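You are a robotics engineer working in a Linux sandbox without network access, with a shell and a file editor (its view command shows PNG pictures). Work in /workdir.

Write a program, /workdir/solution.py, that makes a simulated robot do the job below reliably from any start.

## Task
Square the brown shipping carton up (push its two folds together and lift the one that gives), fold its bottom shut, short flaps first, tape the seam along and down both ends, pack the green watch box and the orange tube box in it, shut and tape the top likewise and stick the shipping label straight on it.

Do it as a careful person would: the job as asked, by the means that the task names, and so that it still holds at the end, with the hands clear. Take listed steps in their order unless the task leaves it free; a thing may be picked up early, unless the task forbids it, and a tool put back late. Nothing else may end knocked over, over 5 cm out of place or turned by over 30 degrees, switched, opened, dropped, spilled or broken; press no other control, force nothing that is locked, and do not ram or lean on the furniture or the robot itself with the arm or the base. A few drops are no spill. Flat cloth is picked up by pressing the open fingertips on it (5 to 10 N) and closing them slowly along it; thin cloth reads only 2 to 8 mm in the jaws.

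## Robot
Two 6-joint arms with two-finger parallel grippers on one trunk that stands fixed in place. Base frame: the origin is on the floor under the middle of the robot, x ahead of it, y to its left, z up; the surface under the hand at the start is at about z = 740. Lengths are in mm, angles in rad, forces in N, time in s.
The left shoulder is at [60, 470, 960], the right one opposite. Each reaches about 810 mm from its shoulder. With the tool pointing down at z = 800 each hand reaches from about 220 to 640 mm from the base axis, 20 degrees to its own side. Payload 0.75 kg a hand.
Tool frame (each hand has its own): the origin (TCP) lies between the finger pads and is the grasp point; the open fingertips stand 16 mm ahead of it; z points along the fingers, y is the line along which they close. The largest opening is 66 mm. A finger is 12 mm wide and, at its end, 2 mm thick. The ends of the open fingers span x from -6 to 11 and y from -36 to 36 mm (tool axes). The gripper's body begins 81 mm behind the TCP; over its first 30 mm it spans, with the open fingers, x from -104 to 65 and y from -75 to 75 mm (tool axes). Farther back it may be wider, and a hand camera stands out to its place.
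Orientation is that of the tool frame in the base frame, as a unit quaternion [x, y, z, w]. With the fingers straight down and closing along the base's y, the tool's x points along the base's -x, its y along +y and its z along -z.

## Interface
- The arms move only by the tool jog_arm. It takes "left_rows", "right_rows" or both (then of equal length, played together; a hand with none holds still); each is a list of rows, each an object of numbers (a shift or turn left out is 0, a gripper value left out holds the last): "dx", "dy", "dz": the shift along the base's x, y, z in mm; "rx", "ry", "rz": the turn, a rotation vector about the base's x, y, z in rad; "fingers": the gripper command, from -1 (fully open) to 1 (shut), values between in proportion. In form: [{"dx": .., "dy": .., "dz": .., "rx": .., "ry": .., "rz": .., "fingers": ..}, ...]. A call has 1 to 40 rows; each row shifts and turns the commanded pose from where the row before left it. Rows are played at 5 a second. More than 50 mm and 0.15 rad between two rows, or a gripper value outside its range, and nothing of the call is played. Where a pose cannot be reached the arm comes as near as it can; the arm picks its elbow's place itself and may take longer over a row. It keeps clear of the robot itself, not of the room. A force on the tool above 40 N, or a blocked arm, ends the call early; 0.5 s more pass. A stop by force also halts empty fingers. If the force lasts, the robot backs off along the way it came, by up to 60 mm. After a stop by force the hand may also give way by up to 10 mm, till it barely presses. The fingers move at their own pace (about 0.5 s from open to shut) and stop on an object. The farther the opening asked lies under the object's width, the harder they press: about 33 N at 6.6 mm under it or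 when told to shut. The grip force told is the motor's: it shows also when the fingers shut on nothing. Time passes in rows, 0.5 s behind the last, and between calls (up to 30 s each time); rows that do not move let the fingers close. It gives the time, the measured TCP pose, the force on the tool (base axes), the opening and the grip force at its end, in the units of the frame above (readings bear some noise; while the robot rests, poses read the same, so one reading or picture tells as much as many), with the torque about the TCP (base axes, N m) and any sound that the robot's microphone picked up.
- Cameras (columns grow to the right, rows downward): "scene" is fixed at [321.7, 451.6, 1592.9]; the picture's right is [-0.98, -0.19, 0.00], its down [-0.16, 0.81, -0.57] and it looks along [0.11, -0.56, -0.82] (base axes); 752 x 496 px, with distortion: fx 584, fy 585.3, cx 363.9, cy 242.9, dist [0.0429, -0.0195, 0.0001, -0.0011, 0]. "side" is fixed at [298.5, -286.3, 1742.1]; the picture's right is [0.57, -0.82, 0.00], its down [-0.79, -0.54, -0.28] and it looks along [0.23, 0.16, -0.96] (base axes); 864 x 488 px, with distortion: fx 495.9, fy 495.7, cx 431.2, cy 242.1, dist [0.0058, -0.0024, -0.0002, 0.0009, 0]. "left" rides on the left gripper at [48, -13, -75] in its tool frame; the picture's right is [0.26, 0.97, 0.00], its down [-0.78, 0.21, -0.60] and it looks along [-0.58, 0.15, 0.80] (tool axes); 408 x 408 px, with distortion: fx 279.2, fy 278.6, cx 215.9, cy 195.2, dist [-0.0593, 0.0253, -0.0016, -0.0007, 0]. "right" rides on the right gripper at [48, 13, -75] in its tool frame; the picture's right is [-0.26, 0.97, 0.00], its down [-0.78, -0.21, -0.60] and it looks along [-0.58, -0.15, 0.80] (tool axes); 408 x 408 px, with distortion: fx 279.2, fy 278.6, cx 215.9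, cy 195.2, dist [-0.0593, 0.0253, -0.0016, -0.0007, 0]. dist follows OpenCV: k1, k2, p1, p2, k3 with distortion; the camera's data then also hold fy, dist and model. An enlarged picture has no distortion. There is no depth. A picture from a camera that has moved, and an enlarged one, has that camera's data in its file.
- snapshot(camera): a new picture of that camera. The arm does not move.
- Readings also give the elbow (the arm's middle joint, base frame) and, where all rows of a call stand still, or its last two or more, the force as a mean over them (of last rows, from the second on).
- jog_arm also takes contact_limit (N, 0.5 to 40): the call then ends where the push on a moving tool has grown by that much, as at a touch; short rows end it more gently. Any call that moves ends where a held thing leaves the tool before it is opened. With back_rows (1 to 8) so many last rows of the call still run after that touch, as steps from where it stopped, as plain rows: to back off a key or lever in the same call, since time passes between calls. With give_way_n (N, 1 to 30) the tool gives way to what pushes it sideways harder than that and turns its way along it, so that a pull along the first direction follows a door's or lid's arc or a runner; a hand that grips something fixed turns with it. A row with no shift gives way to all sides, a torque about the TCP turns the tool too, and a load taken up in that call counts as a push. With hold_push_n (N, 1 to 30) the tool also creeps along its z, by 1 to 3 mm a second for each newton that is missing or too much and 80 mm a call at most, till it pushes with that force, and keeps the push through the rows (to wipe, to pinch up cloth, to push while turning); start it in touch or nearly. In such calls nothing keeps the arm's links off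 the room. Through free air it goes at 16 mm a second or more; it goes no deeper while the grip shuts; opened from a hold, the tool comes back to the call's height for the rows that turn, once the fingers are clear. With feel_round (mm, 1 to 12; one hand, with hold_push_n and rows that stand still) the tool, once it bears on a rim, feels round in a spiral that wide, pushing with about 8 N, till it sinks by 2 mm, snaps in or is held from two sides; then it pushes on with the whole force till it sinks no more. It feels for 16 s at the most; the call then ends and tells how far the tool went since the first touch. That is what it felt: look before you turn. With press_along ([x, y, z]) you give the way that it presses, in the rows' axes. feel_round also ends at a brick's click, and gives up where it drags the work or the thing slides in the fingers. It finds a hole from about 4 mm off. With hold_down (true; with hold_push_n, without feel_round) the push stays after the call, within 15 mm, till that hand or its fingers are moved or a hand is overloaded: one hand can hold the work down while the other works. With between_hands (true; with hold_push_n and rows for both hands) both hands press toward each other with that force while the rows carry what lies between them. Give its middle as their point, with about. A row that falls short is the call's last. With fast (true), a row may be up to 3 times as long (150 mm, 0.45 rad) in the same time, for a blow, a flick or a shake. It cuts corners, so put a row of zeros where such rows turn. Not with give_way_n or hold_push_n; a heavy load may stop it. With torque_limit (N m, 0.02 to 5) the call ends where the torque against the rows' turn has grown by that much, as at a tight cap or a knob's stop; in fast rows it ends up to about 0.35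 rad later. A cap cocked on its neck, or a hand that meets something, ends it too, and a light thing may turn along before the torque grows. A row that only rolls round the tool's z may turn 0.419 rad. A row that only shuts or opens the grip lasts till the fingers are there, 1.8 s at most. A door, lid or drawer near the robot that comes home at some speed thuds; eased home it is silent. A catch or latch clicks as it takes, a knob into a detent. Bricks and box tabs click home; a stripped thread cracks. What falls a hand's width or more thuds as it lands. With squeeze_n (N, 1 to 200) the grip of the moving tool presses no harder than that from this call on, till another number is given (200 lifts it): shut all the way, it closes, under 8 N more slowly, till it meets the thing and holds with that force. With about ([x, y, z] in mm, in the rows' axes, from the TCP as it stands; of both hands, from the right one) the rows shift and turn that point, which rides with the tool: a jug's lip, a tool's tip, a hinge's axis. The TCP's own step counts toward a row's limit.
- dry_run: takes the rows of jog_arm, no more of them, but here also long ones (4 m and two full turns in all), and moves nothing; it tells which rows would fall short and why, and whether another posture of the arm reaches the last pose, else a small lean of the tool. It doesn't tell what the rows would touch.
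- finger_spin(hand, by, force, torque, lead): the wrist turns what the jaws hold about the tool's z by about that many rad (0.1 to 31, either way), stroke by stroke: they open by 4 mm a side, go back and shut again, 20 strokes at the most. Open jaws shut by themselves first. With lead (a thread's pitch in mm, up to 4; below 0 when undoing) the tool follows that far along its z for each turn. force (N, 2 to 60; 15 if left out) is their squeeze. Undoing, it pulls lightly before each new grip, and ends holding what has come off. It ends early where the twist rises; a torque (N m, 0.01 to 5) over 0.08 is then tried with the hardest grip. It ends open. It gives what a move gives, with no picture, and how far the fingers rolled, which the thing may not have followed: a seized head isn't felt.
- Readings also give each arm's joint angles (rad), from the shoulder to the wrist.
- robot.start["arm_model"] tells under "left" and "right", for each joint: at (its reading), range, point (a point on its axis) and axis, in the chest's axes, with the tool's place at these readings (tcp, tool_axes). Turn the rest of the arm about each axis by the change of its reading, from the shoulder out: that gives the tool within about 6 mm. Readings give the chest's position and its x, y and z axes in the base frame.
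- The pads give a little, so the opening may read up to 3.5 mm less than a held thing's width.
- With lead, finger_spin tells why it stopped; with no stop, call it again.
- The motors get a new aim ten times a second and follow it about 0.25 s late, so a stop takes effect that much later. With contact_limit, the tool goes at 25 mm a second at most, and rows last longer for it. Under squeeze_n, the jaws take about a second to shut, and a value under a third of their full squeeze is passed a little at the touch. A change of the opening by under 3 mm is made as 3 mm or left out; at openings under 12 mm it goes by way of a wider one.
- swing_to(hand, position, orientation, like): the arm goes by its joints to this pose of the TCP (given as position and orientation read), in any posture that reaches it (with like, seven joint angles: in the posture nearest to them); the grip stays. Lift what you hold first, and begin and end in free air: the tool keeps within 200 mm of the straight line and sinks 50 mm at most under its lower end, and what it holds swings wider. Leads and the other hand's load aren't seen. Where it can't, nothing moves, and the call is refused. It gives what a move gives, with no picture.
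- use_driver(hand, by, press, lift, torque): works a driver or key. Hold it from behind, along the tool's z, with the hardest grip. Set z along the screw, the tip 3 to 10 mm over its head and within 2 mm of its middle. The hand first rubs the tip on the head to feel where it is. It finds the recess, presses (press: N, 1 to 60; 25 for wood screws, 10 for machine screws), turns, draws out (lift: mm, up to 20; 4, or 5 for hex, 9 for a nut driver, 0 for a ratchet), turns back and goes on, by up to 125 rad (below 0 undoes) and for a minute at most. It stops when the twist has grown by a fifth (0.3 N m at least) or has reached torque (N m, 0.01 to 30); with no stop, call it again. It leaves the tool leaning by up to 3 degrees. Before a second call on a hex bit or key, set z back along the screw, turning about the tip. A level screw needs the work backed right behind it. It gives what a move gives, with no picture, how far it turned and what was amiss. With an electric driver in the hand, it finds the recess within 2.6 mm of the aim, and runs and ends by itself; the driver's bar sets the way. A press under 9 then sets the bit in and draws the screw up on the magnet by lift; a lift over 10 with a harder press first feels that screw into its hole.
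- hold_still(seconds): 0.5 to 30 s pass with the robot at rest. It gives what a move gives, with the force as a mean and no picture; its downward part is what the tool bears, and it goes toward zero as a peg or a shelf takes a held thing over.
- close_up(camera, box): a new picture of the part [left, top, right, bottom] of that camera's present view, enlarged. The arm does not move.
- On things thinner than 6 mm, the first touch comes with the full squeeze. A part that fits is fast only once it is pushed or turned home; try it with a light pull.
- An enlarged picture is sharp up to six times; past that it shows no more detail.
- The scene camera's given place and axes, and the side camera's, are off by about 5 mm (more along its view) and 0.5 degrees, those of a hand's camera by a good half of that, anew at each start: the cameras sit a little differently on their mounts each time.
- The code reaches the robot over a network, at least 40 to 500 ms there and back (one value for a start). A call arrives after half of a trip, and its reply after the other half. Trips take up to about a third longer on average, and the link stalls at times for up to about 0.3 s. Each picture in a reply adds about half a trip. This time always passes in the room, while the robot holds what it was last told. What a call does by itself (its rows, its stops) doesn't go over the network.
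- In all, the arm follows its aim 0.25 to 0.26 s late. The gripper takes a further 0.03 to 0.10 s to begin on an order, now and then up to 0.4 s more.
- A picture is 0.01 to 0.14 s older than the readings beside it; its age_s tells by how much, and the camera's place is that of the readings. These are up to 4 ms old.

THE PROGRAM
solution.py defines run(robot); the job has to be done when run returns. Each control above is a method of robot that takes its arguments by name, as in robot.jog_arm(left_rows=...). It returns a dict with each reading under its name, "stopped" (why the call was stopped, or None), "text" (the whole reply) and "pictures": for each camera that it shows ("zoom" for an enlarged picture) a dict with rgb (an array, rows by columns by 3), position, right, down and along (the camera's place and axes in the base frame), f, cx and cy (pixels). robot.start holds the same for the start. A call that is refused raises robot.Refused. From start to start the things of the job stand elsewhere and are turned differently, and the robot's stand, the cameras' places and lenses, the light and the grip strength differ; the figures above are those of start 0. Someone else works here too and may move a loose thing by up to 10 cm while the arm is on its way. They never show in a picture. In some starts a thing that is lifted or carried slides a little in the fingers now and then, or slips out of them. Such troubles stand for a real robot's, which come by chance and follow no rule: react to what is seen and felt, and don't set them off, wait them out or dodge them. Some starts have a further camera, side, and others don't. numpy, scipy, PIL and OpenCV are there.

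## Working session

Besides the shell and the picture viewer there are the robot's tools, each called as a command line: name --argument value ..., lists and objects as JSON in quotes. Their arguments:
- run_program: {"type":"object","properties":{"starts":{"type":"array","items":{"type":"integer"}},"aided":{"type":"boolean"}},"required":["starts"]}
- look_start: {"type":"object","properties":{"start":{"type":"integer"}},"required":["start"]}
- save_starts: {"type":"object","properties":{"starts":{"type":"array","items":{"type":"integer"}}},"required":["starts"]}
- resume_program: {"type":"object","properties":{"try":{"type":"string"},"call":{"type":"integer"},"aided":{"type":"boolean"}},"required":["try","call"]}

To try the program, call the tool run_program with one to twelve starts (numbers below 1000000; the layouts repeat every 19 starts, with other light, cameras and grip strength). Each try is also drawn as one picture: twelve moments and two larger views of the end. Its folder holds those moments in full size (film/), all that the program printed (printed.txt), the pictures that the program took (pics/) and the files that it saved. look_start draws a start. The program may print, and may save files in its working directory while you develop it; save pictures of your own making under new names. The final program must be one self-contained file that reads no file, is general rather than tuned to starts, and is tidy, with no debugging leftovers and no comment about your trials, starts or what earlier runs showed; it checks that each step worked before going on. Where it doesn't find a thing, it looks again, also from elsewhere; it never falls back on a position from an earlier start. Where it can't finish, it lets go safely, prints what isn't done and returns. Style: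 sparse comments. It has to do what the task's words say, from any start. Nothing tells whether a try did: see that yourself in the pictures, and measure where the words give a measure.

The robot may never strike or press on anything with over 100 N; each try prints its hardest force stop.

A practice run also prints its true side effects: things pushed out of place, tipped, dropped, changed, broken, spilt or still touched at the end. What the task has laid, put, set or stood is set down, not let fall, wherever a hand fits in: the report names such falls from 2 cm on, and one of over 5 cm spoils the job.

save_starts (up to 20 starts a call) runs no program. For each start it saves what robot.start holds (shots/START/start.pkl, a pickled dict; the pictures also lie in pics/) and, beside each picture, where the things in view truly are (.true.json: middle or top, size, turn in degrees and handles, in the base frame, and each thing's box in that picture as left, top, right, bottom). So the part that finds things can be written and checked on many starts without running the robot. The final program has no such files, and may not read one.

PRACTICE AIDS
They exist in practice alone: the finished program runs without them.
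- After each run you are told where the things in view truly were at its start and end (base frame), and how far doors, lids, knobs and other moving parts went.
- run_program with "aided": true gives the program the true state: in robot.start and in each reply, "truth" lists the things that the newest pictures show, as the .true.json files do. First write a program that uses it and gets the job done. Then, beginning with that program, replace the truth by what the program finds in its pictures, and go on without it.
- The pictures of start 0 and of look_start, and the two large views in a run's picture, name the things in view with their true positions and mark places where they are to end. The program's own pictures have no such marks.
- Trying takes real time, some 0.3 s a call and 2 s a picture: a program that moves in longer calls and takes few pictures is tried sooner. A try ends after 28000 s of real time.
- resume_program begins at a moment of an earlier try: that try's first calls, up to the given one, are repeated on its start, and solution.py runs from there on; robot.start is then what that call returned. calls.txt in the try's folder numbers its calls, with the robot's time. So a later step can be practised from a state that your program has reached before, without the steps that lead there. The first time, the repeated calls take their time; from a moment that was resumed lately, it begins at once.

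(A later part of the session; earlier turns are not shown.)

```bash
cd /workdir; cat src/60_square.py src/85_job.py src/90_run.py
```

```text
PINCH_AT, PINCH_DEPTH = 25.0, 40.0


def on_raised_flap(pose, x, r, angle):
    return on_table(pose, np.stack(np.broadcast_arrays(x, -53 - r * math.cos(rad(angle)), 10.5 + r * math.sin(rad(angle))), -1))


class Squaring(Surveying):
    def flat_gap(self, poses):
        things = np.concatenate([s for name, s in self.things.items() if name not in ('flat', 'table')] + [TRUNK])
        flats = np.concatenate([block(on_table(pose, 15 * Z), rot_z(pose[2]), (SPAN, 258, 30)) for pose in poses])
        return min(gaps(flats, things).min(), min(pose[0] for pose in poses) - self.edge - 90)

    def drag(self, goal):
        """Open fingertips carry the flat carton along; rubbing round in small circles lets it turn with them."""
        rig, right, pose = self.rig, self.right, self.poses['flat']
        turn, right.tip = wrap(goal[2] - pose[2]), TIP

        def path(via, end, turn, ts):
            return np.column_stack([np.interp(ts, (0, 0.25, 0.75, 1), c) for c in zip(pose[:2], via, via, end)] + [pose[2] + turn * ts])

        via = (pose + goal)[:2] / 2
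        ts = np.linspace(0.12, 0.88, 4 + int(abs(turn) / 0.25))
        via = via + max(grid((-90, 90), (-90, 90), 0, 15)[:, :2], key=lambda d: min(30, self.flat_gap(path(via + d, goal[:2], turn, ts))) - 0.1 * norm(d))
        end, turn = (goal[:2], 1.1 * turn) if abs(turn) < 1.1 else (via, math.copysign(1, turn))
        loops = math.ceil(abs(turn) / 0.3 - 0.2)
        ts = np.linspace(0, 1, 10 * loops + 11)
        circles = np.array([rot_z(2 * math.pi * (loops + 1) * t)[:, 0] for t in ts]) * np.interp(ts, (0, 0.15, 0.9, 1), (0, 22, 22, 0))[:, None] * (loops > 0)
        poses = path(via, end, turn, ts)

        def rub(x, heading):
            way = [with_point(TIP, on_table(p, vec(x, 0, 12)) + c, fork(rot_z(p[2] + rad(heading))[:, 0], 90)) for p, c in zip(poses, circles)]
            return [(way[0][0] + 70 * Z, way[0][1])] + way

        _, way, q = self.choose(right, rub, [(x, h) for x in (0, 40, -40) for h in (90, 0, 180, 270)], self.around(right, ('flat', 'table')), opening=66, enough=12)
        self.travel(right, q, OPEN)
        self.still_there('flat')
        rig.move({right: [(way[1][0] + 8 * Z, None)]})
        rig.settle(right)
        rig.move({right: way[1:2]}, loads={right: -10 * Z}, rest=2)
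        rig.move({right: way[2:]}, step=16)
        rig.move({right: [(right.pose[0] + 5 * Z, None)]}, loads={right: 0 * Z}, step=2)
        self.leave(right, 80 * Z)
        self.lay('flat', poses[-1])
        self.find('flat', right, 1, 430)

    def raising(self, pose, pick):
        """The ways to hold the flat carton down, to lever its flap up and to pinch that."""
        left, right = self.left, self.right
        ex, ey = rot_z(pose[2])[:, :2].T

        def hold(x, pitch, turn):
            return [with_point(vec(6, 0, 16), on_table(pose, vec(x, -20, z)), fork(rot_z(turn) @ ex, pitch)) for z in (60, 10)]

        def lever(pitch):
            return [with_point(vec(0, -33, 16), on_table(pose, vec(48, y, z)), chisel(ey, pitch)) for y, z in ((-138, 60), (-138, 4.5), (-50, 75))]

        yield pick(right, lever, [(48,), (52,)], self.around(right, ('flat', 'table', 'arm')), opening=66, skip=FINGERS, enough=12)
        yield pick(left, hold, [(x, p, t) for x in (-95, -135) for t in (0.2, 0.4, 0, 0.55) for p in (46, 52)], self.around(left, ('flat', 'arm')), opening=66, skip=FINGERS, enough=12)

    def bring_flat(self):
        """Slides the flat carton to where both hands can work on it."""
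        def room(pose, need):
            least = self.flat_gap([pose]) + 5
            for plan in self.raising(pose, self.best) if least > need else ():
                least = min(least, plan[0])
                if least <= need:
                    break
            return least

        for _ in range(9):
            pose = self.poses['flat']
            if room(pose, 4) > 4:
                return
            places = corners(range(425, 501, 15), range(-320, -100, 15), np.radians([-105, -98, -91, -84]))
            best = 0, None
            for place in sorted(places, key=lambda p: norm(p[:2] - pose[:2]) + 100 * abs(wrap(p[2] - pose[2]))):
                least = 99
                for d in ((0, 0, 0), (-8, 0, 0.05), (8, -8, -0.05), (0, 8, 0.05)):
                    least = min(least, room(place + d, best[0] + 0.5)) if least > best[0] + 0.5 else 0
                best = max(best, (least, place), key=lambda b: b[0] - 0.5 * (b[1] is place))
                if best[0] > 7:
                    break
            self.planned(best)
            if best[1] is None:
                break
            self.drag(best[1])
        raise Trouble('the flat carton could not be brought within reach')

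    def planned(self, what):
        pass

    def raise_flap(self):
        """The left hand holds the flat carton down while the right levers the upper long flap up."""
        rig, left, right, pose = self.rig, self.left, self.right, self.poses['flat']
        ex, ey = rot_z(pose[2])[:, :2].T
        left.tip, right.tip = vec(6, 0, 16), vec(0, -33, 16)

        def W(*P):
            return on_table(pose, vec(*P))

        (_, way, q), (_, held, q_held) = self.raising(pose, self.choose)
        self.travel(right, q, OPEN)
        self.travel(left, q_held, OPEN)
        self.still_there('flat')
        R = way[0][1]
        rig.move({left: [(held[1][0] + 10 * Z, None)], right: [way[1]]})
        rig.settle(left, right)
        rig.move({left: [held[1]], right: [with_point(right.tip, W(48, -137, 4.5), R)]}, loads={left: -22 * Z})
        rig.move({right: [with_point(right.tip, W(48, -123, 4.5), R)]}, step=5)
        for a in (6, 14, 24, 36, 48, 60, 72, 84, 90):
            c, s = math.cos(rad(a)), math.sin(rad(a))
            edge, n = W(48, -53 - FLAP * c, 8.7 + FLAP * s), ey * s + Z * c
            push = min(9, max(right.more(n) @ n, min(1, a / 22) * 6)) * n
            steady = left.more([X, Y], 10) - (push - right.load) * (0.5, 0.5, 0)
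            rig.move({right: [with_point(right.tip, edge + R[:, 2] * (8 + a / 12), R)], left: [(None, None)]}, loads={right: push, left: steady}, step=6)
        rig.move({right: [with_point(right.tip, W(48, y, z), R) for y, z in ((-90, 58), (-130, 75))], left: [(None, None)]},
                 loads={right: 0 * Z, left: -15 * Z}, step=12)
        rig.move({left: [(left.pose[0] + 4 * Z, None), held[0], (held[0][0] + 70 * Z - 70 * ex, None)]}, loads={left: 0 * Z})
        self.park(left)

    def see_raised_flap(self):
        pose, scores = self.find('flat', self.right, 1, 400), {}
        for angle in range(0, 80, 2):
            rim = on_raised_flap(pose, np.array([-27, -27, 177, 177]), np.array([25, FLAP, FLAP, 25]), angle)
            E = lines(zip(rim, rim[1:]))
            scores[angle] = sum(((clear - 0.1) * free).mean() for clear, free in (view.contrast(E[:, :3], E[:, 3:]) for view in self.seen))
        return pose, max(scores, key=scores.get)

    def pinch_flap(self, pose, angle):
        rig, right, self.spring = self.rig, self.right, angle
        right.tip = np.zeros(3)
        before, at = (on_raised_flap(pose, PINCH_AT, r, angle) for r in (101, PINCH_DEPTH))

        def carry(flip, steeper):
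            R = chisel(rot_z(pose[2])[:, 1], max(42, angle) + steeper, flip)
            return [(before, R), (at, R), (at + 130 * Z, R)] + self.righting(flip)

        (self.flip, _), _, q = self.choose(right, carry, [(f, s) for s in (0, 7) for f in (1, -1)], self.around(right, ('flat', 'table', 'arm')), -8,
                                           opening=40, skip=FINGERS, enough=4)
        self.travel(right, q, -0.2)
        self.still_there('flat')
        rig.settle(right)
        rig.go(right, at, step=10)
        rig.go(right, grip=SHUT, rest=4)
        self.note('pinched')
        if right.opening < 1:
            raise Trouble('the flap was missed')
        right.take(solids())

    def standing(self):
        x, y, yaw = self.place
        return Carton(vec(x, y, TABLE + FLAP + HEIGHT), rot_z(yaw), 0, (0, 0, 0, -self.spring))

    def righting(self, flip):
        """The hand's poses from holding the carton aloft, its walls hanging, to holding it upright over its place."""
        self.flip = flip
        p0, p1 = vec(370, -110, 1050), self.pinch_pose(self.standing(), self.spring)[0] * (1, 1, 0) + 1050 * Z
        return [(p0 + t * (p1 - p0) + math.sin(math.pi * t) * vec(-35, -35, 35), rot_z(t * (self.place[2] - math.pi / 2)) @ rot_y(t * rad(168 - 2 * self.spring)) @ chisel(X, self.spring, flip))
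                for t in np.linspace(0, 1, 6)]

    def pinched(self, pose, angle, skew):
        """The carton as it hangs from its right long flap, bent outward by angle."""
        model = Carton(np.zeros(3), np.eye(3), skew, (0, 0, 0, -angle))
        p, R = self.pinch_pose(model, angle)
        turn = pose[1] @ R.T
        return model.but(p=pose[0] - turn @ p, R=turn)

    def pinch_pose(self, carton, angle):
        P, normal = carton.on_flap(RIGHT, -angle, PINCH_DEPTH, SHORT / 2 - PINCH_AT, CARD / 2)
        return P, frame(carton.on_flap(RIGHT, -angle, 0, 0, 0)[0] - carton.on_flap(RIGHT, -angle, 1, 0, 0)[0], self.flip * normal)

    def open_walls(self):
        """The carton hangs from its flap; the left hand pushes the short wall round and past square."""
        rig, left, right = self.rig, self.left, self.right
        self.things.pop('flat', None)
        self.poses.pop('flat', None)
        aloft = self.righting(self.flip)[0]
        rig.move({right: [(right.goal[0] + 130 * Z, None), aloft]}, step=20)
        rig.settle(right)
        hanging = self.pinched(right.pose, self.spring - 14, 0)
        ex, ey, ez = hanging.R.T
        fold = hanging.at(LONG / 2, -SHORT / 2, -14)
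        self.carton = self.pinched(right.pose, self.spring - 14, 60)
        left.tip = TIP
        bend = 152

        def at(angle, off=0.0, turn=0.0, flip=1):
            c, s = math.cos(rad(angle)), math.sin(rad(angle))
            normal = s * ex - c * ey
            return with_point(TIP, fold + 105 * (c * ex + s * ey) + (7 + off) * normal, fork(rot_z(turn) @ -Y, 58 - 0.44 * angle, flip)), normal

        def push(turn, flip):
            return [at(20, 50, turn, flip)[0]] + [at(a, 0, turn, flip)[0] for a in (20, 55, 90, bend)]

        option, _, q = self.choose(left, push, [(t, f) for f in (1, -1) for t in (0, 0.25, -0.2)], self.around(left, ('carton',)), opening=0)
        self.travel(left, q, SHUT)
        angles = np.linspace(20, bend, 10)
        rig.move({left: [at(a, 0, *option)[0] for a in angles]}, loads={left: [-at(a)[1] * (0.5 + a / 55) for a in angles]}, step=12, rest=2)
        self.note('bent')
        rig.move({left: [at(a, 0, *option)[0] for a in (130, 110, 90)] + [at(85, 50, *option)[0]]}, loads={left: 0 * Z}, step=15)
        self.note('released')
        self.carton = self.pinched(right.pose, self.spring - 14, 0)
        self.park(left)

    def stand_up(self):
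        rig, right = self.rig, self.right
        self.carton, standing = None, self.standing()
        p, R = self.pinch_pose(standing, self.spring + 12)
        rig.move({right: self.righting(self.flip)[1:]}, turn=0.12)
        rig.settle(right)
        self.note('upright')
        rig.move({right: [(p + 45 * Z, R)]})
        rig.move({right: [(p + 15 * Z, R), self.pinch_pose(standing, self.spring)]}, loads={right: [0 * Z, -5 * Z]}, step=8, turn=0.05, rest=2)
        self.note('down')
        right.let_go()
        rig.move({right: [(right.pose[0], None)]}, loads={right: 0 * Z}, rest=1)
        rig.go(right, grip=-0.2, rest=3)
        rig.shift(right, -75 * right.goal[1][:, 2], step=20)
        self.carton = standing.but(R=rot_z(standing.yaw + 0.08), skew=8)

    def shift_carton(self, place):
        """Takes the standing carton by its right long flap and slides it to place."""
        rig, right, box = self.rig, self.right, self.carton
        right.tip = np.zeros(3)
        goal = box.moved(place)

        def slide(x, flip):
            def pose(carton, r):
                P, normal = carton.on_flap(RIGHT, box.upper[RIGHT], r, x, CARD / 2)
                return P, frame(carton.on_flap(RIGHT, box.upper[RIGHT], r - 1, x, CARD / 2)[0] - P, flip * normal)
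            return [pose(box, 108), pose(box, 48), pose(goal, 48), pose(goal, 108)]

        _, way, q = self.choose(right, slide, [(x, f) for x in (0, -30, 30) for f in (1, -1)], self.around(right, ('carton',)), opening=40)
        self.travel(right, q, -0.2)
        self.carton_still_there()
        rig.move({right: way[1:2]}, step=15)
        rig.go(right, grip=SHUT, rest=4)
        rig.move({right: [(way[2][0] + 2 * Z, way[2][1])]}, step=10, turn=0.07)
        rig.settle(right, within=2)
        rig.go(right, grip=-0.2, rest=3)
        rig.move({right: way[3:]}, step=20)
        self.carton = goal

    def clasp(self, way_for, across):
        """Both hands press their open fingertips on the long walls, lift the carton, carry it along their ways and set it down."""
        rig, left, right = self.rig, self.left, self.right
        ways = {}
        for arm in (left, right):
            arm.tip = TIP
            _, ways[arm], q = self.choose(arm, way_for, [(arm.side,)], self.around(arm, ('carton', 'bulk', 'arm')), opening=66)
            self.travel(arm, q, OPEN)
        if self.carton:
            self.carton_still_there()
        rig.settle(left, right)

        def part(i, j, squeeze, **options):
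            rig.move({arm: way[i:j] for arm, way in ways.items()}, loads={left: -squeeze * across, right: squeeze * across}, **options)

        part(1, 2, 0, step=8)
        part(1, 2, 10, rest=3)
        self.note('squeezed')
        part(2, -2, 10, step=12)
        self.note('over')
        part(-2, -1, 10, step=5, rest=2)
        self.note('down')
        part(-2, -1, 0, rest=3)
        part(-1, None, 0, step=10)

    def carry_carton(self, place):
        box, goal = self.carton, self.carton.moved(place)

        def carry(side):
            return [with_point(TIP, at.at(0, side * (SHORT / 2 + CARD + off), up - 22), fork(-side * at.R[:, 1], 12))
                    for at, up, off in ((box, 0, 32), (box, 0, 1), (box, 8, 1), (goal, 8, 1), (goal, 0, 1), (goal, 0, 32))]

        self.clasp(carry, box.R[:, 1])
        self.carton = goal
        self.park(self.left)

    def bring_carton(self, place, within=8):
        for _ in range(2):
            shut = self.carton.upper[RIGHT] > 30
            if norm((self.carton.pose - place) * (1, 1, 70)) < within + 15 * shut:
                break
            (self.carry_carton if shut else self.shift_carton)(place)
            self.see_carton(self.right)
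            within *= 2

    def choose_place(self):
        """Where the carton is to stand: in reach of both hands and clear of the other things."""
        things, x = np.concatenate([s for name, s in self.things.items() if name not in ('table', 'flat')]), max(self.edge + 114, 370)
        y = max(range(-95, -186, -5), key=lambda y: min(35, gaps(block(vec(x, y, TABLE + 50), np.eye(3), (217, 157, 90)), things)[0]))
        self.place = vec(x, y, 0)

    def square(self):
        if self.carton is None:
            self.choose_place()
            pose, angle = self.see_raised_flap()
            for _ in range(2):
                if angle < 33:
                    self.bring_flat()
                    self.raise_flap()
                    pose, angle = self.see_raised_flap()
            if angle < 27:
                raise Trouble('the flap did not come up')
            self.pinch_flap(pose, angle)
            self.open_walls()
            self.stand_up()
        self.see_carton(self.right)


class Job(Labelling):
    def steps(self):
        def shut(end):
            return [('fold the far short flap of the ' + end, lambda: self.fold_short_flap(FAR)),
                    ('fold the near short flap of the ' + end, lambda: self.fold_short_flap(NEAR)),
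                    ('fold the long flaps of the %s and tape them' % end, self.tape_shut)]

        return [('find the things', self.survey), ('square the carton', self.square), *shut('bottom'),
                ('turn the carton over', self.turn_over), ('open its top', self.splay),
                ('pack the green box', self.pack_green), ('pack the orange box', self.pack_orange), *shut('top'),
                ('stick the label on', self.label), ('clear the hands', lambda: self.park(self.right))]

    def free(self, arm):
        """Takes a hand off the work. It keeps a box that it carries, and puts the gun back."""
        if self.carried and self.carried[0] is arm:
            if self.holds(*self.carried[:2]):
                return self.leave(arm, max(0, TABLE + 230 - arm.point[2]) * Z)
            self.carried = None
        if arm.weight[0] and arm.opening > 15:
            self.leave(arm, 60 * Z)
            return self.put_gun_back()
        arm.let_go()
        if arm.point[2] < TABLE + 280:
            grip = {arm: max(OPEN, 1 - (arm.opening + 20) / 33)} if arm.opening > 1 and arm.squeeze > 3 else None
            self.rig.move({arm: [(None, None)]}, grip, {arm: 0 * Z}, rest=2, squeeze_n=200)
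            self.leave(arm, 15 * Z - 30 * arm.goal[1][:, 2], 70 * Z - 60 * arm.goal[1][:, 2])

    def recover(self, why):
        for arm in (self.right, self.left):
            self.free(arm)
        empty = [arm for arm in (self.left, self.right) if not len(arm.held)]
        for arm in empty:
            self.park(arm)
        if self.carton:
            self.see_carton(empty[-1])

    def persist(self, step, tries=4):
        for left in reversed(range(tries)):
            try:
                return step()
            except (Trouble, self.rig.robot.Refused) as why:
                self.recover(why)
                if not left:
                    raise

    def give_up(self):
        """Sets a carried box back where it was taken, and clears the hands."""
        if self.carried:
                self.set_back()
        for act in (self.free, self.park):
            for arm in (self.right, self.left):
                    act(arm)


def run(robot):
    job = Job(robot)
    steps = job.steps()
    for i, (_, step) in enumerate(steps):
        try:
            job.persist(step)
        except Exception as why:
            job.give_up()
            print('Stopped: %s. Not done: %s.' % (why, '; '.join(name for name, _ in steps[i:])))
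            return
    print('The carton is packed, taped and labelled.')
```

```bash
cd /workdir; cat src/70_tape.py src/65_shut.py
```

```text
GUN_GRIP, GUN_HOLD = vec(-52, -18, -8), fork(X, 54)  # the handle's end bears on the gripper, so the gun cannot swing
END, TOP, LEG = LONG / 2 + CARD + 8, CARD + 8, -52  # the way of the roller's axis round the carton


def gun_pose(roller, G):
    return roller + G @ (GUN_GRIP - ROLLER), G @ GUN_HOLD


class Taping(Shutting):
    gun_home, gun_out = None, False

    def rolling(self, x, z, tilt):
        """The hand's pose with the roller's axis at x, z over the seam."""
        return gun_pose(self.carton.at(x, 0, z), self.carton.R @ rot_y(rad(tilt)) @ rot(X * math.pi / 2))

    def wrist_crossing(self):
        """Where on the seam, and at what tilt of the gun, the wrist can pass through straight without rolling."""
        tried = []
        for x in range(-95, 71, 5):
            for tilt in range(32, 66, 3):
                before, after = (self.right.solve(*self.rolling(x, 12, tilt + s * 8), vec(0.8, 0.3, 1.5, 1, s, 1.5))[0] for s in (1, -1))
                if before[4] > 0.1 and after[4] < -0.1:
                    tried.append((abs(before[3] - after[3]) + abs(before[4] + after[4]), x, tilt, after))
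        if not tried:
            raise Trouble('the seam lies badly for the tape gun')
        return min(tried, key=lambda t: t[0])

    def over_gun(self, pose, heights):
        """Postures above the gun's handle. The wrist is nearly straight there, so it keeps its bend."""
        right = self.right
        grip = gun_pose(on_table(pose, ROLLER + 29 * Z), rot_z(pose[2]))
        q, room = max((right.solve(*grip, vec(0, 0.3, 2, 0.5 * s, 0.5 * s, 0)) for s in (-1, 1)), key=lambda t: min(t[1], 0.1))
        if room < 0:
            raise Trouble('the tape gun is out of reach')
        return [right.shifted(q, up * Z) for up in heights]

    def take_gun(self):
        rig, right = self.rig, self.right
        pose = self.find('gun', right, 1, 380)
        if not self.gun_out and (self.gun_home is None or norm((pose - self.gun_home)[:2]) > 30):
            self.gun_home = pose
        way = self.over_gun(pose, (130, 105, 80, 60, 45, 34, 24, 15, 7, 0))
        self.travel(right, way[0], OPEN)
        self.still_there('gun', 14)
        for part in (way[1:5], way[5:8]):
            rig.play({right: part})
            rig.settle(right)
        rig.play({right: way[8:]})
        if rig.go(right, grip=SHUT, rest=4):
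            rig.go(right, grip=SHUT, rest=4)
        if not 17 < right.opening < 27:
            raise Trouble('the tape gun was missed')
        right.take(placed(GUN, -GUN_HOLD.T @ GUN_GRIP, GUN_HOLD.T))
        right.weight = 4.0, GUN_HOLD.T @ (vec(10, 0, 0) - GUN_GRIP)
        right.tip = GUN_HOLD.T @ (ROLLER - GUN_GRIP)
        del self.things['gun']
        self.gun_out = True
        rig.play({right: way[::-1]})
        self.note('gun')

    def roll(self, x, z, tilt, push, steer=Y, press=0 * X, **options):
        """Tells where the roller has got to. The way is trimmed by the hand's lag along the steered axes, and by the gun's play along the pressed one."""
        right, box, aim = self.right, self.carton, vec(x, 0, z)
        p, R = self.rolling(x, z, tilt)
        for _ in range(3):
            give = self.give
            if self.rig.move({right: [(p + box.R @ (self.trim * steer + give * press), R)]}, loads={right: box.R @ vec(push[0], 0, push[1])}, step=6, turn=0.05, **options):
                raise Trouble('the tape gun was held up')
            at = (right.point - box.p) @ box.R
            self.trim = np.clip(self.trim + 0.7 * (aim - at), -20, 20) * steer
            self.give = np.clip((at - aim) @ press + 3, 0, 30)
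            self.note('%d %d %d' % (x, z, tilt))
            if self.give < give + 4:
                break
        return at

    def begin_tape(self):
        """Up the far wall. The tape is heard to come off the roll if it has taken."""
        rig, left, right, box = self.rig, self.left, self.right, self.carton
        self.trim, self.give = np.zeros(3), 0
        self.travel(right, right.solve(*self.rolling(END + 28, LEG - 10, 80), vec(0.8, 0.3, 1.5, 1, 1, 1.5))[0])
        rig.settle(right)
        rig.move({left: [(None, None)]}, loads={left: box.R @ vec(4, 0, -23)})
        self.note('ready')
        self.roll(END, LEG, 80, (-4.5, 0), Y + Z, -X, rest=3)
        rig.sounds.clear()
        for z in (-36, -20):
            self.roll(END, z, 80, (-4.5, 0), Y + Z, -X)
        if rig.sounds[-1:] == ['rip']:
            return True
        self.leave(right, (20 + self.give) * box.R[:, 0], 35 * box.R[:, 0] + 100 * Z)
        return False

    def finish_tape(self):
        """Round the far edge, along the seam and down the near wall, in the same strip."""
        rig, left, right, box, roll = self.rig, self.left, self.right, self.carton, self.roll
        _, cross, tilt, beyond = self.wrist_crossing()
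        rig.sounds.clear()
        wall = roll(END, -5, 80, (-4.5, 0), Y + Z, -X)[0] + 2
        roll(wall + 2, 6, 80, (-6, 0), Y + Z)
        at, up = roll(wall + 1, TOP + 5, 79, (-5, 0), Y + Z), 5
        while at[0] > wall - 17 and up < 28:
            at, up = roll(wall - 8, TOP + up, 77, (-3, 0), Y + 0.7 * Z), up + 4
        roll(wall - 10, TOP, 75, (-3, -8))
        if roll(70, TOP, np.interp(70, (cross, END), (tilt + 8, 72)), (-2, -7), Y, -Z)[0] > 78:
            raise Trouble('the roller caught on the far corner')
        rig.move({left: [(None, None)] + [self.pressing(*spot, up, 35, *self.holding) for spot, up in ((ACROSS, 15), (ASIDE, 15), (ASIDE, 0), (ASIDE, 0))]},
                 loads={left: [0 * Z, 0 * Z, 0 * Z, 0 * Z, box.R @ vec(-2, 0, -20)]}, step=8, rest=2)
        self.note('aside')
        for x in np.linspace(70, cross, 2 + (70 - cross) // 35)[1:]:
            roll(x, TOP, np.interp(x, (cross, END), (tilt + 8, 72)), (-2, -6), Y, -Z)
        rig.swing(right, right.solve(*self.rolling(cross, TOP - self.give, tilt - 8), beyond)[0])
        self.note('after')
        for x in np.linspace(cross, -100, 2 + (100 + cross) // 35)[1:]:
            roll(x, TOP, min(28, tilt - 10), (-2, -6), Y, -Z)
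        roll(-END - 5, TOP, 28, (0, -4))
        for out in (5, 10, 15, 20):
            if roll(-END - out, -6, 28, (0, -2))[2] < -6:
                break
        whole = 'snap' not in rig.sounds and rig.sounds.count('rip') > 3
        rig.sounds.clear()
        for z in (-12, -24, -36):
            roll(-END, z, 28, (7.5, -1), Y, X)
        whole = whole and 'snap' not in rig.sounds and 'rip' in rig.sounds
        x, _, z = roll(-END, LEG, 28, (7.5, -1), Y, X)
        self.note('near leg')
        self.leave(right, -(25 + self.give) * box.R[:, 0] - 4 * Z, -(30 + self.give) * box.R[:, 0] + 100 * Z)
        self.note('taped')
        return whole and x < -90 and z < LEG + 10

    def put_gun_back(self):
        rig, right = self.rig, self.right
        way = self.over_gun(self.gun_home, (130, 110, 90, 70, 52, 37, 25, 20, 15, 10, 5, 0))
        self.travel(right, way[0])
        rig.play({right: way[1:7]})
        rig.settle(right, within=3)
        right.let_go()
        rig.play({right: way[7:] + way[-1:] * 2})
        self.note('gun down')
        rig.go(right, grip=OPEN, rest=4)
        rig.play({right: way[::-1]})
        self.lay('gun', self.gun_home)
        self.gun_out = False

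    def tape_shut(self):
        left, right = self.left, self.right
        for _ in range(3):
            self.bring_carton(self.place, 25)
            if self.carton.lower[LEFT] < 45 and self.carton.upper[LEFT] < 12:
                self.crease(55, {right: LEFT})
                self.see_carton(right)
            self.fold_long_flaps()
            self.hold_seam()
            for _ in range(3):
                self.take_gun()
                begun = self.begin_tape()
                whole = begun and self.finish_tape()
                self.put_gun_back()
                if begun:
                    break
            self.leave(left, 30 * Z, 70 * Z + 40 * Y)
            self.park(left)
            self.see_carton(right)
            self.taped(whole)
            if whole and self.carton.upper.min() > 80:
                return
        raise Trouble('the tape does not run all along the seam')

    def taped(self, *what):
        pass


ACROSS, ASIDE = (-8, -22), (8, 50)  # where the left fingertip holds the shut flaps, before and after the first tape is on


class Shutting(Squaring):
    def crease(self, bend, sides):
        """Bends flaps in or out; sides: arm -> side. The back of a finger bears on the flap's edge, so the push is nearly upright."""
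        rig, box = self.rig, self.carton
        sense, slope, beyond, ways = np.sign(bend), 15, 24, {}
        angles = np.r_[np.linspace(0, sense * min(abs(bend), 90 - slope), 7), np.linspace(90, bend, 4) if bend > 90 else []]
        for arm, side in sides.items():
            _, along, out, _ = box.hinge(side)

            def fold(lean, flip, aside):
                way, R0 = [], rot(rad(lean) * pointing(sense * out, slope - 90)) @ chisel(sense * out, WEDGE + slope, flip)
                R1 = rot(rad(0.7 * lean) * out) @ chisel(out, 90, flip)
                ahead = R0 @ vec(0, flip * math.sin(rad(WEDGE)), math.cos(rad(WEDGE))) * beyond
                for a in sense * np.maximum(sense * angles, sense * box.upper[side]):
                    past = max(0, a - 90 + slope)
                    edge = box.on_flap(side, a, FLAP, aside, CARD * (sense > 0))[0]
                    way.append(with_point(vec(0, -2 * flip, 16), edge + rot(-rad(past) * along) @ ahead, rot(past / 50 * unrot(R1 @ R0.T)) @ R0))
                return [(way[0][0] + 20 * Z, R0)] + way

            sign = -1 if side == NEAR else 1
            options = [(sign * l, f, sign * y) for l in (0, 15, 30, -15) for y in (0, -12, 12, -24) for f in (1, -1)]
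            others = np.delete(box.panels(), [side, 4 + side], 0)
            _, ways[arm], q = self.choose(arm, fold, options, self.around(arm, ('carton',), [others]), -4, opening=0)
            arm.tip = TIP
            self.travel(arm, q, SHUT)
        self.carton_still_there()
        rig.settle(*sides)
        rig.move({arm: way[1:2] for arm, way in ways.items()}, step=7)
        for i, a in enumerate(angles):
            rig.move({arm: [way[1 + i]] for arm, way in ways.items()}, loads=dict.fromkeys(sides, -np.interp(abs(a), (22, 50), (22, 4)) * Z), step=5, rest=2 * (i == 0))
            self.note('fold %d' % a)
        rig.move({arm: way[-2:-5:-1] for arm, way in ways.items()}, loads=dict.fromkeys(sides, 0 * Z), step=12)
        for arm, side in sides.items():
            self.leave(arm, 30 * Z, 70 * Z)
            box.upper[side] = 0.55 * (bend - 11 * sense)
        box.skew *= 0.4
        self.note('creased')

    def nip(self, side):
        """Squeezes a folded short flap against its wall."""
        rig, right, box = self.rig, self.right, self.carton
        hinge, along, out, _ = box.hinge(side)
        right.tip = TIP

        def straddle(lean, flip, aside):
            R = rot(rad(lean) * out) @ frame(-Z, flip * out)
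            return [with_point(TIP, hinge + aside * along + x * out + z * Z, R) for x, z in ((-20, 55), (-22, -34), (-3, -34))]

        sign = 1 if side == FAR else -1
        options = [(sign * l, f, sign * y) for l in (18, 26, 10, 0) for y in (0, -12, 12) for f in (1, -1)]
        others = np.delete(box.panels(), [side, 4 + side], 0)
        option, way, q = self.choose(right, straddle, options, self.around(right, ('carton',), [others]), -4, opening=[65, 65, 14])
        self.travel(right, q, OPEN)
        self.carton_still_there()
        rig.settle(right)
        rig.move({right: way[1:2]}, loads={right: -3 * Z}, step=10)
        self.note('astride')
        if right.point[2] > box.p[2] - 20:
            raise Trouble('a finger landed on the wall')
        for t in (0.33, 0.66, 1):
            rig.move({right: [(way[1][0] + t * (way[2][0] - way[1][0]), None)]}, {right: 1 - (65 - 53 * t) / 33}, step=4, squeeze_n=14, rest=2)
            self.note('nip %.1f' % t)
        rig.move({right: way[1:2]}, {right: OPEN}, {right: 0 * Z}, step=8, squeeze_n=200)
        rig.move({right: way[:1]}, step=15)
        box.upper[side] = 92
        self.note('nipped')

    def fold_long_flaps(self):
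        """The hands push the long flaps against each other, so that the carton stays put."""
        rig, left, right, box = self.rig, self.left, self.right, self.carton
        sides, r = {left: LEFT, right: RIGHT}, 54
        start = box.upper[[LEFT, RIGHT]]
        even = max(45, start.max())
        bends = np.linspace(0, even - start.min(), 9)
        angles = np.vstack([np.minimum(start + bends[:, None], even), np.linspace((even, even), (90, 90), 5)[1:]]).T
        ways, loads = {}, {}
        for (arm, side), turning in zip(sides.items(), angles):
            sign = 1 if arm is left else -1

            def push(heading, flip):
                way = [with_point(TIP, box.on_flap(side, a, r, 8 if arm is left else 22, CARD + off)[0],
                                  chisel(box.heading(-sign * (90 - heading)), np.clip(a + 48, 8, 35 if arm is left else 42), flip))
                       for a, off in [(turning[0], 22)] + [(a, 1) for a in turning]]
                return way + [self.pressing(x, y, up, 35, heading, flip) for x, y in (ACROSS, ASIDE) for up in (0, 20) if arm is left]

            option, ways[arm], q = self.choose(arm, push, [(h, f) for h in ((12, 25, 0) if arm is left else (0, -12, 12)) for f in (1, -1)],
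                                               self.around(arm, ('carton', 'arm')), opening=0)
            loads[arm] = [-box.on_flap(side, a, 0)[1] * min(260, 20 + 7 * (a - turning[0])) / r for a in turning]
            arm.tip = TIP
            self.travel(arm, q, SHUT)
            if arm is left:
                self.holding = option
        self.carton_still_there()
        rig.settle(left, right)
        for i in range(len(angles[0])):
            rig.move({arm: [way[1 + i]] for arm, way in ways.items()}, loads={arm: f[i] for arm, f in loads.items()}, step=8)
            self.note('fold %d %d' % tuple(angles[:, i]))
        rig.move({left: [(None, None)], right: [(None, None)]}, loads={left: -6 * Z, right: -10 * Z}, rest=2)
        box.upper[:] = 90
        self.note('folded')
        if max(left.point[2], right.point[2]) > box.p[2] + 22:
            raise Trouble('the long flaps did not go down')

    def pressing(self, x, y, up, pitch, heading, flip):
        return with_point(TIP, self.carton.at(x, y, CARD + 2 + up), chisel(self.carton.heading(heading - 90), pitch, flip))

    def hold_seam(self):
        """The back of the left finger slides across the seam and holds both flaps."""
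        way = [self.pressing(ACROSS[0], y, up, pitch, *self.holding) for y, up, pitch in ((15, 4, 28), (ACROSS[1], 4, 28), (ACROSS[1], 0, 35))]
        self.rig.move({self.left: way}, loads={self.left: [-5 * Z, -5 * Z, -14 * Z]}, step=6, rest=2)
        self.note('palm')
        if self.left.opening > 0.8:
            raise Trouble('a finger caught in the seam')
        self.leave(self.right, 20 * Z, 60 * Z - 60 * self.carton.R[:, 1])
        self.see_carton(self.right)
        if self.carton.upper.min() < 72:
            raise Trouble('the flaps are not shut')

    def fold_short_flap(self, side):
        """Bent far enough, the flap stays lying flat."""
        right = self.right
        if self.carton.upper[side] < 48:
            self.bring_carton(self.place, 20)
            self.crease(125, {right: side})
            self.see_carton(right)
        if 40 < self.carton.upper[side] < 82:
            self.nip(side)
            self.see_carton(right)
        if self.carton.upper[side] < 76:
            raise Trouble('a short flap does not lie flat')

    def splay(self):
        """Both long flaps at once, so that the carton does not tip."""
        if self.carton.upper[[LEFT, RIGHT]].max() > -22:
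            self.crease(-80, {self.left: LEFT, self.right: RIGHT})
            self.park(self.left)
            self.see_carton(self.right)
        if self.carton.upper[[LEFT, RIGHT]].max() > -18:
            raise Trouble('the long flaps do not stay apart')
```

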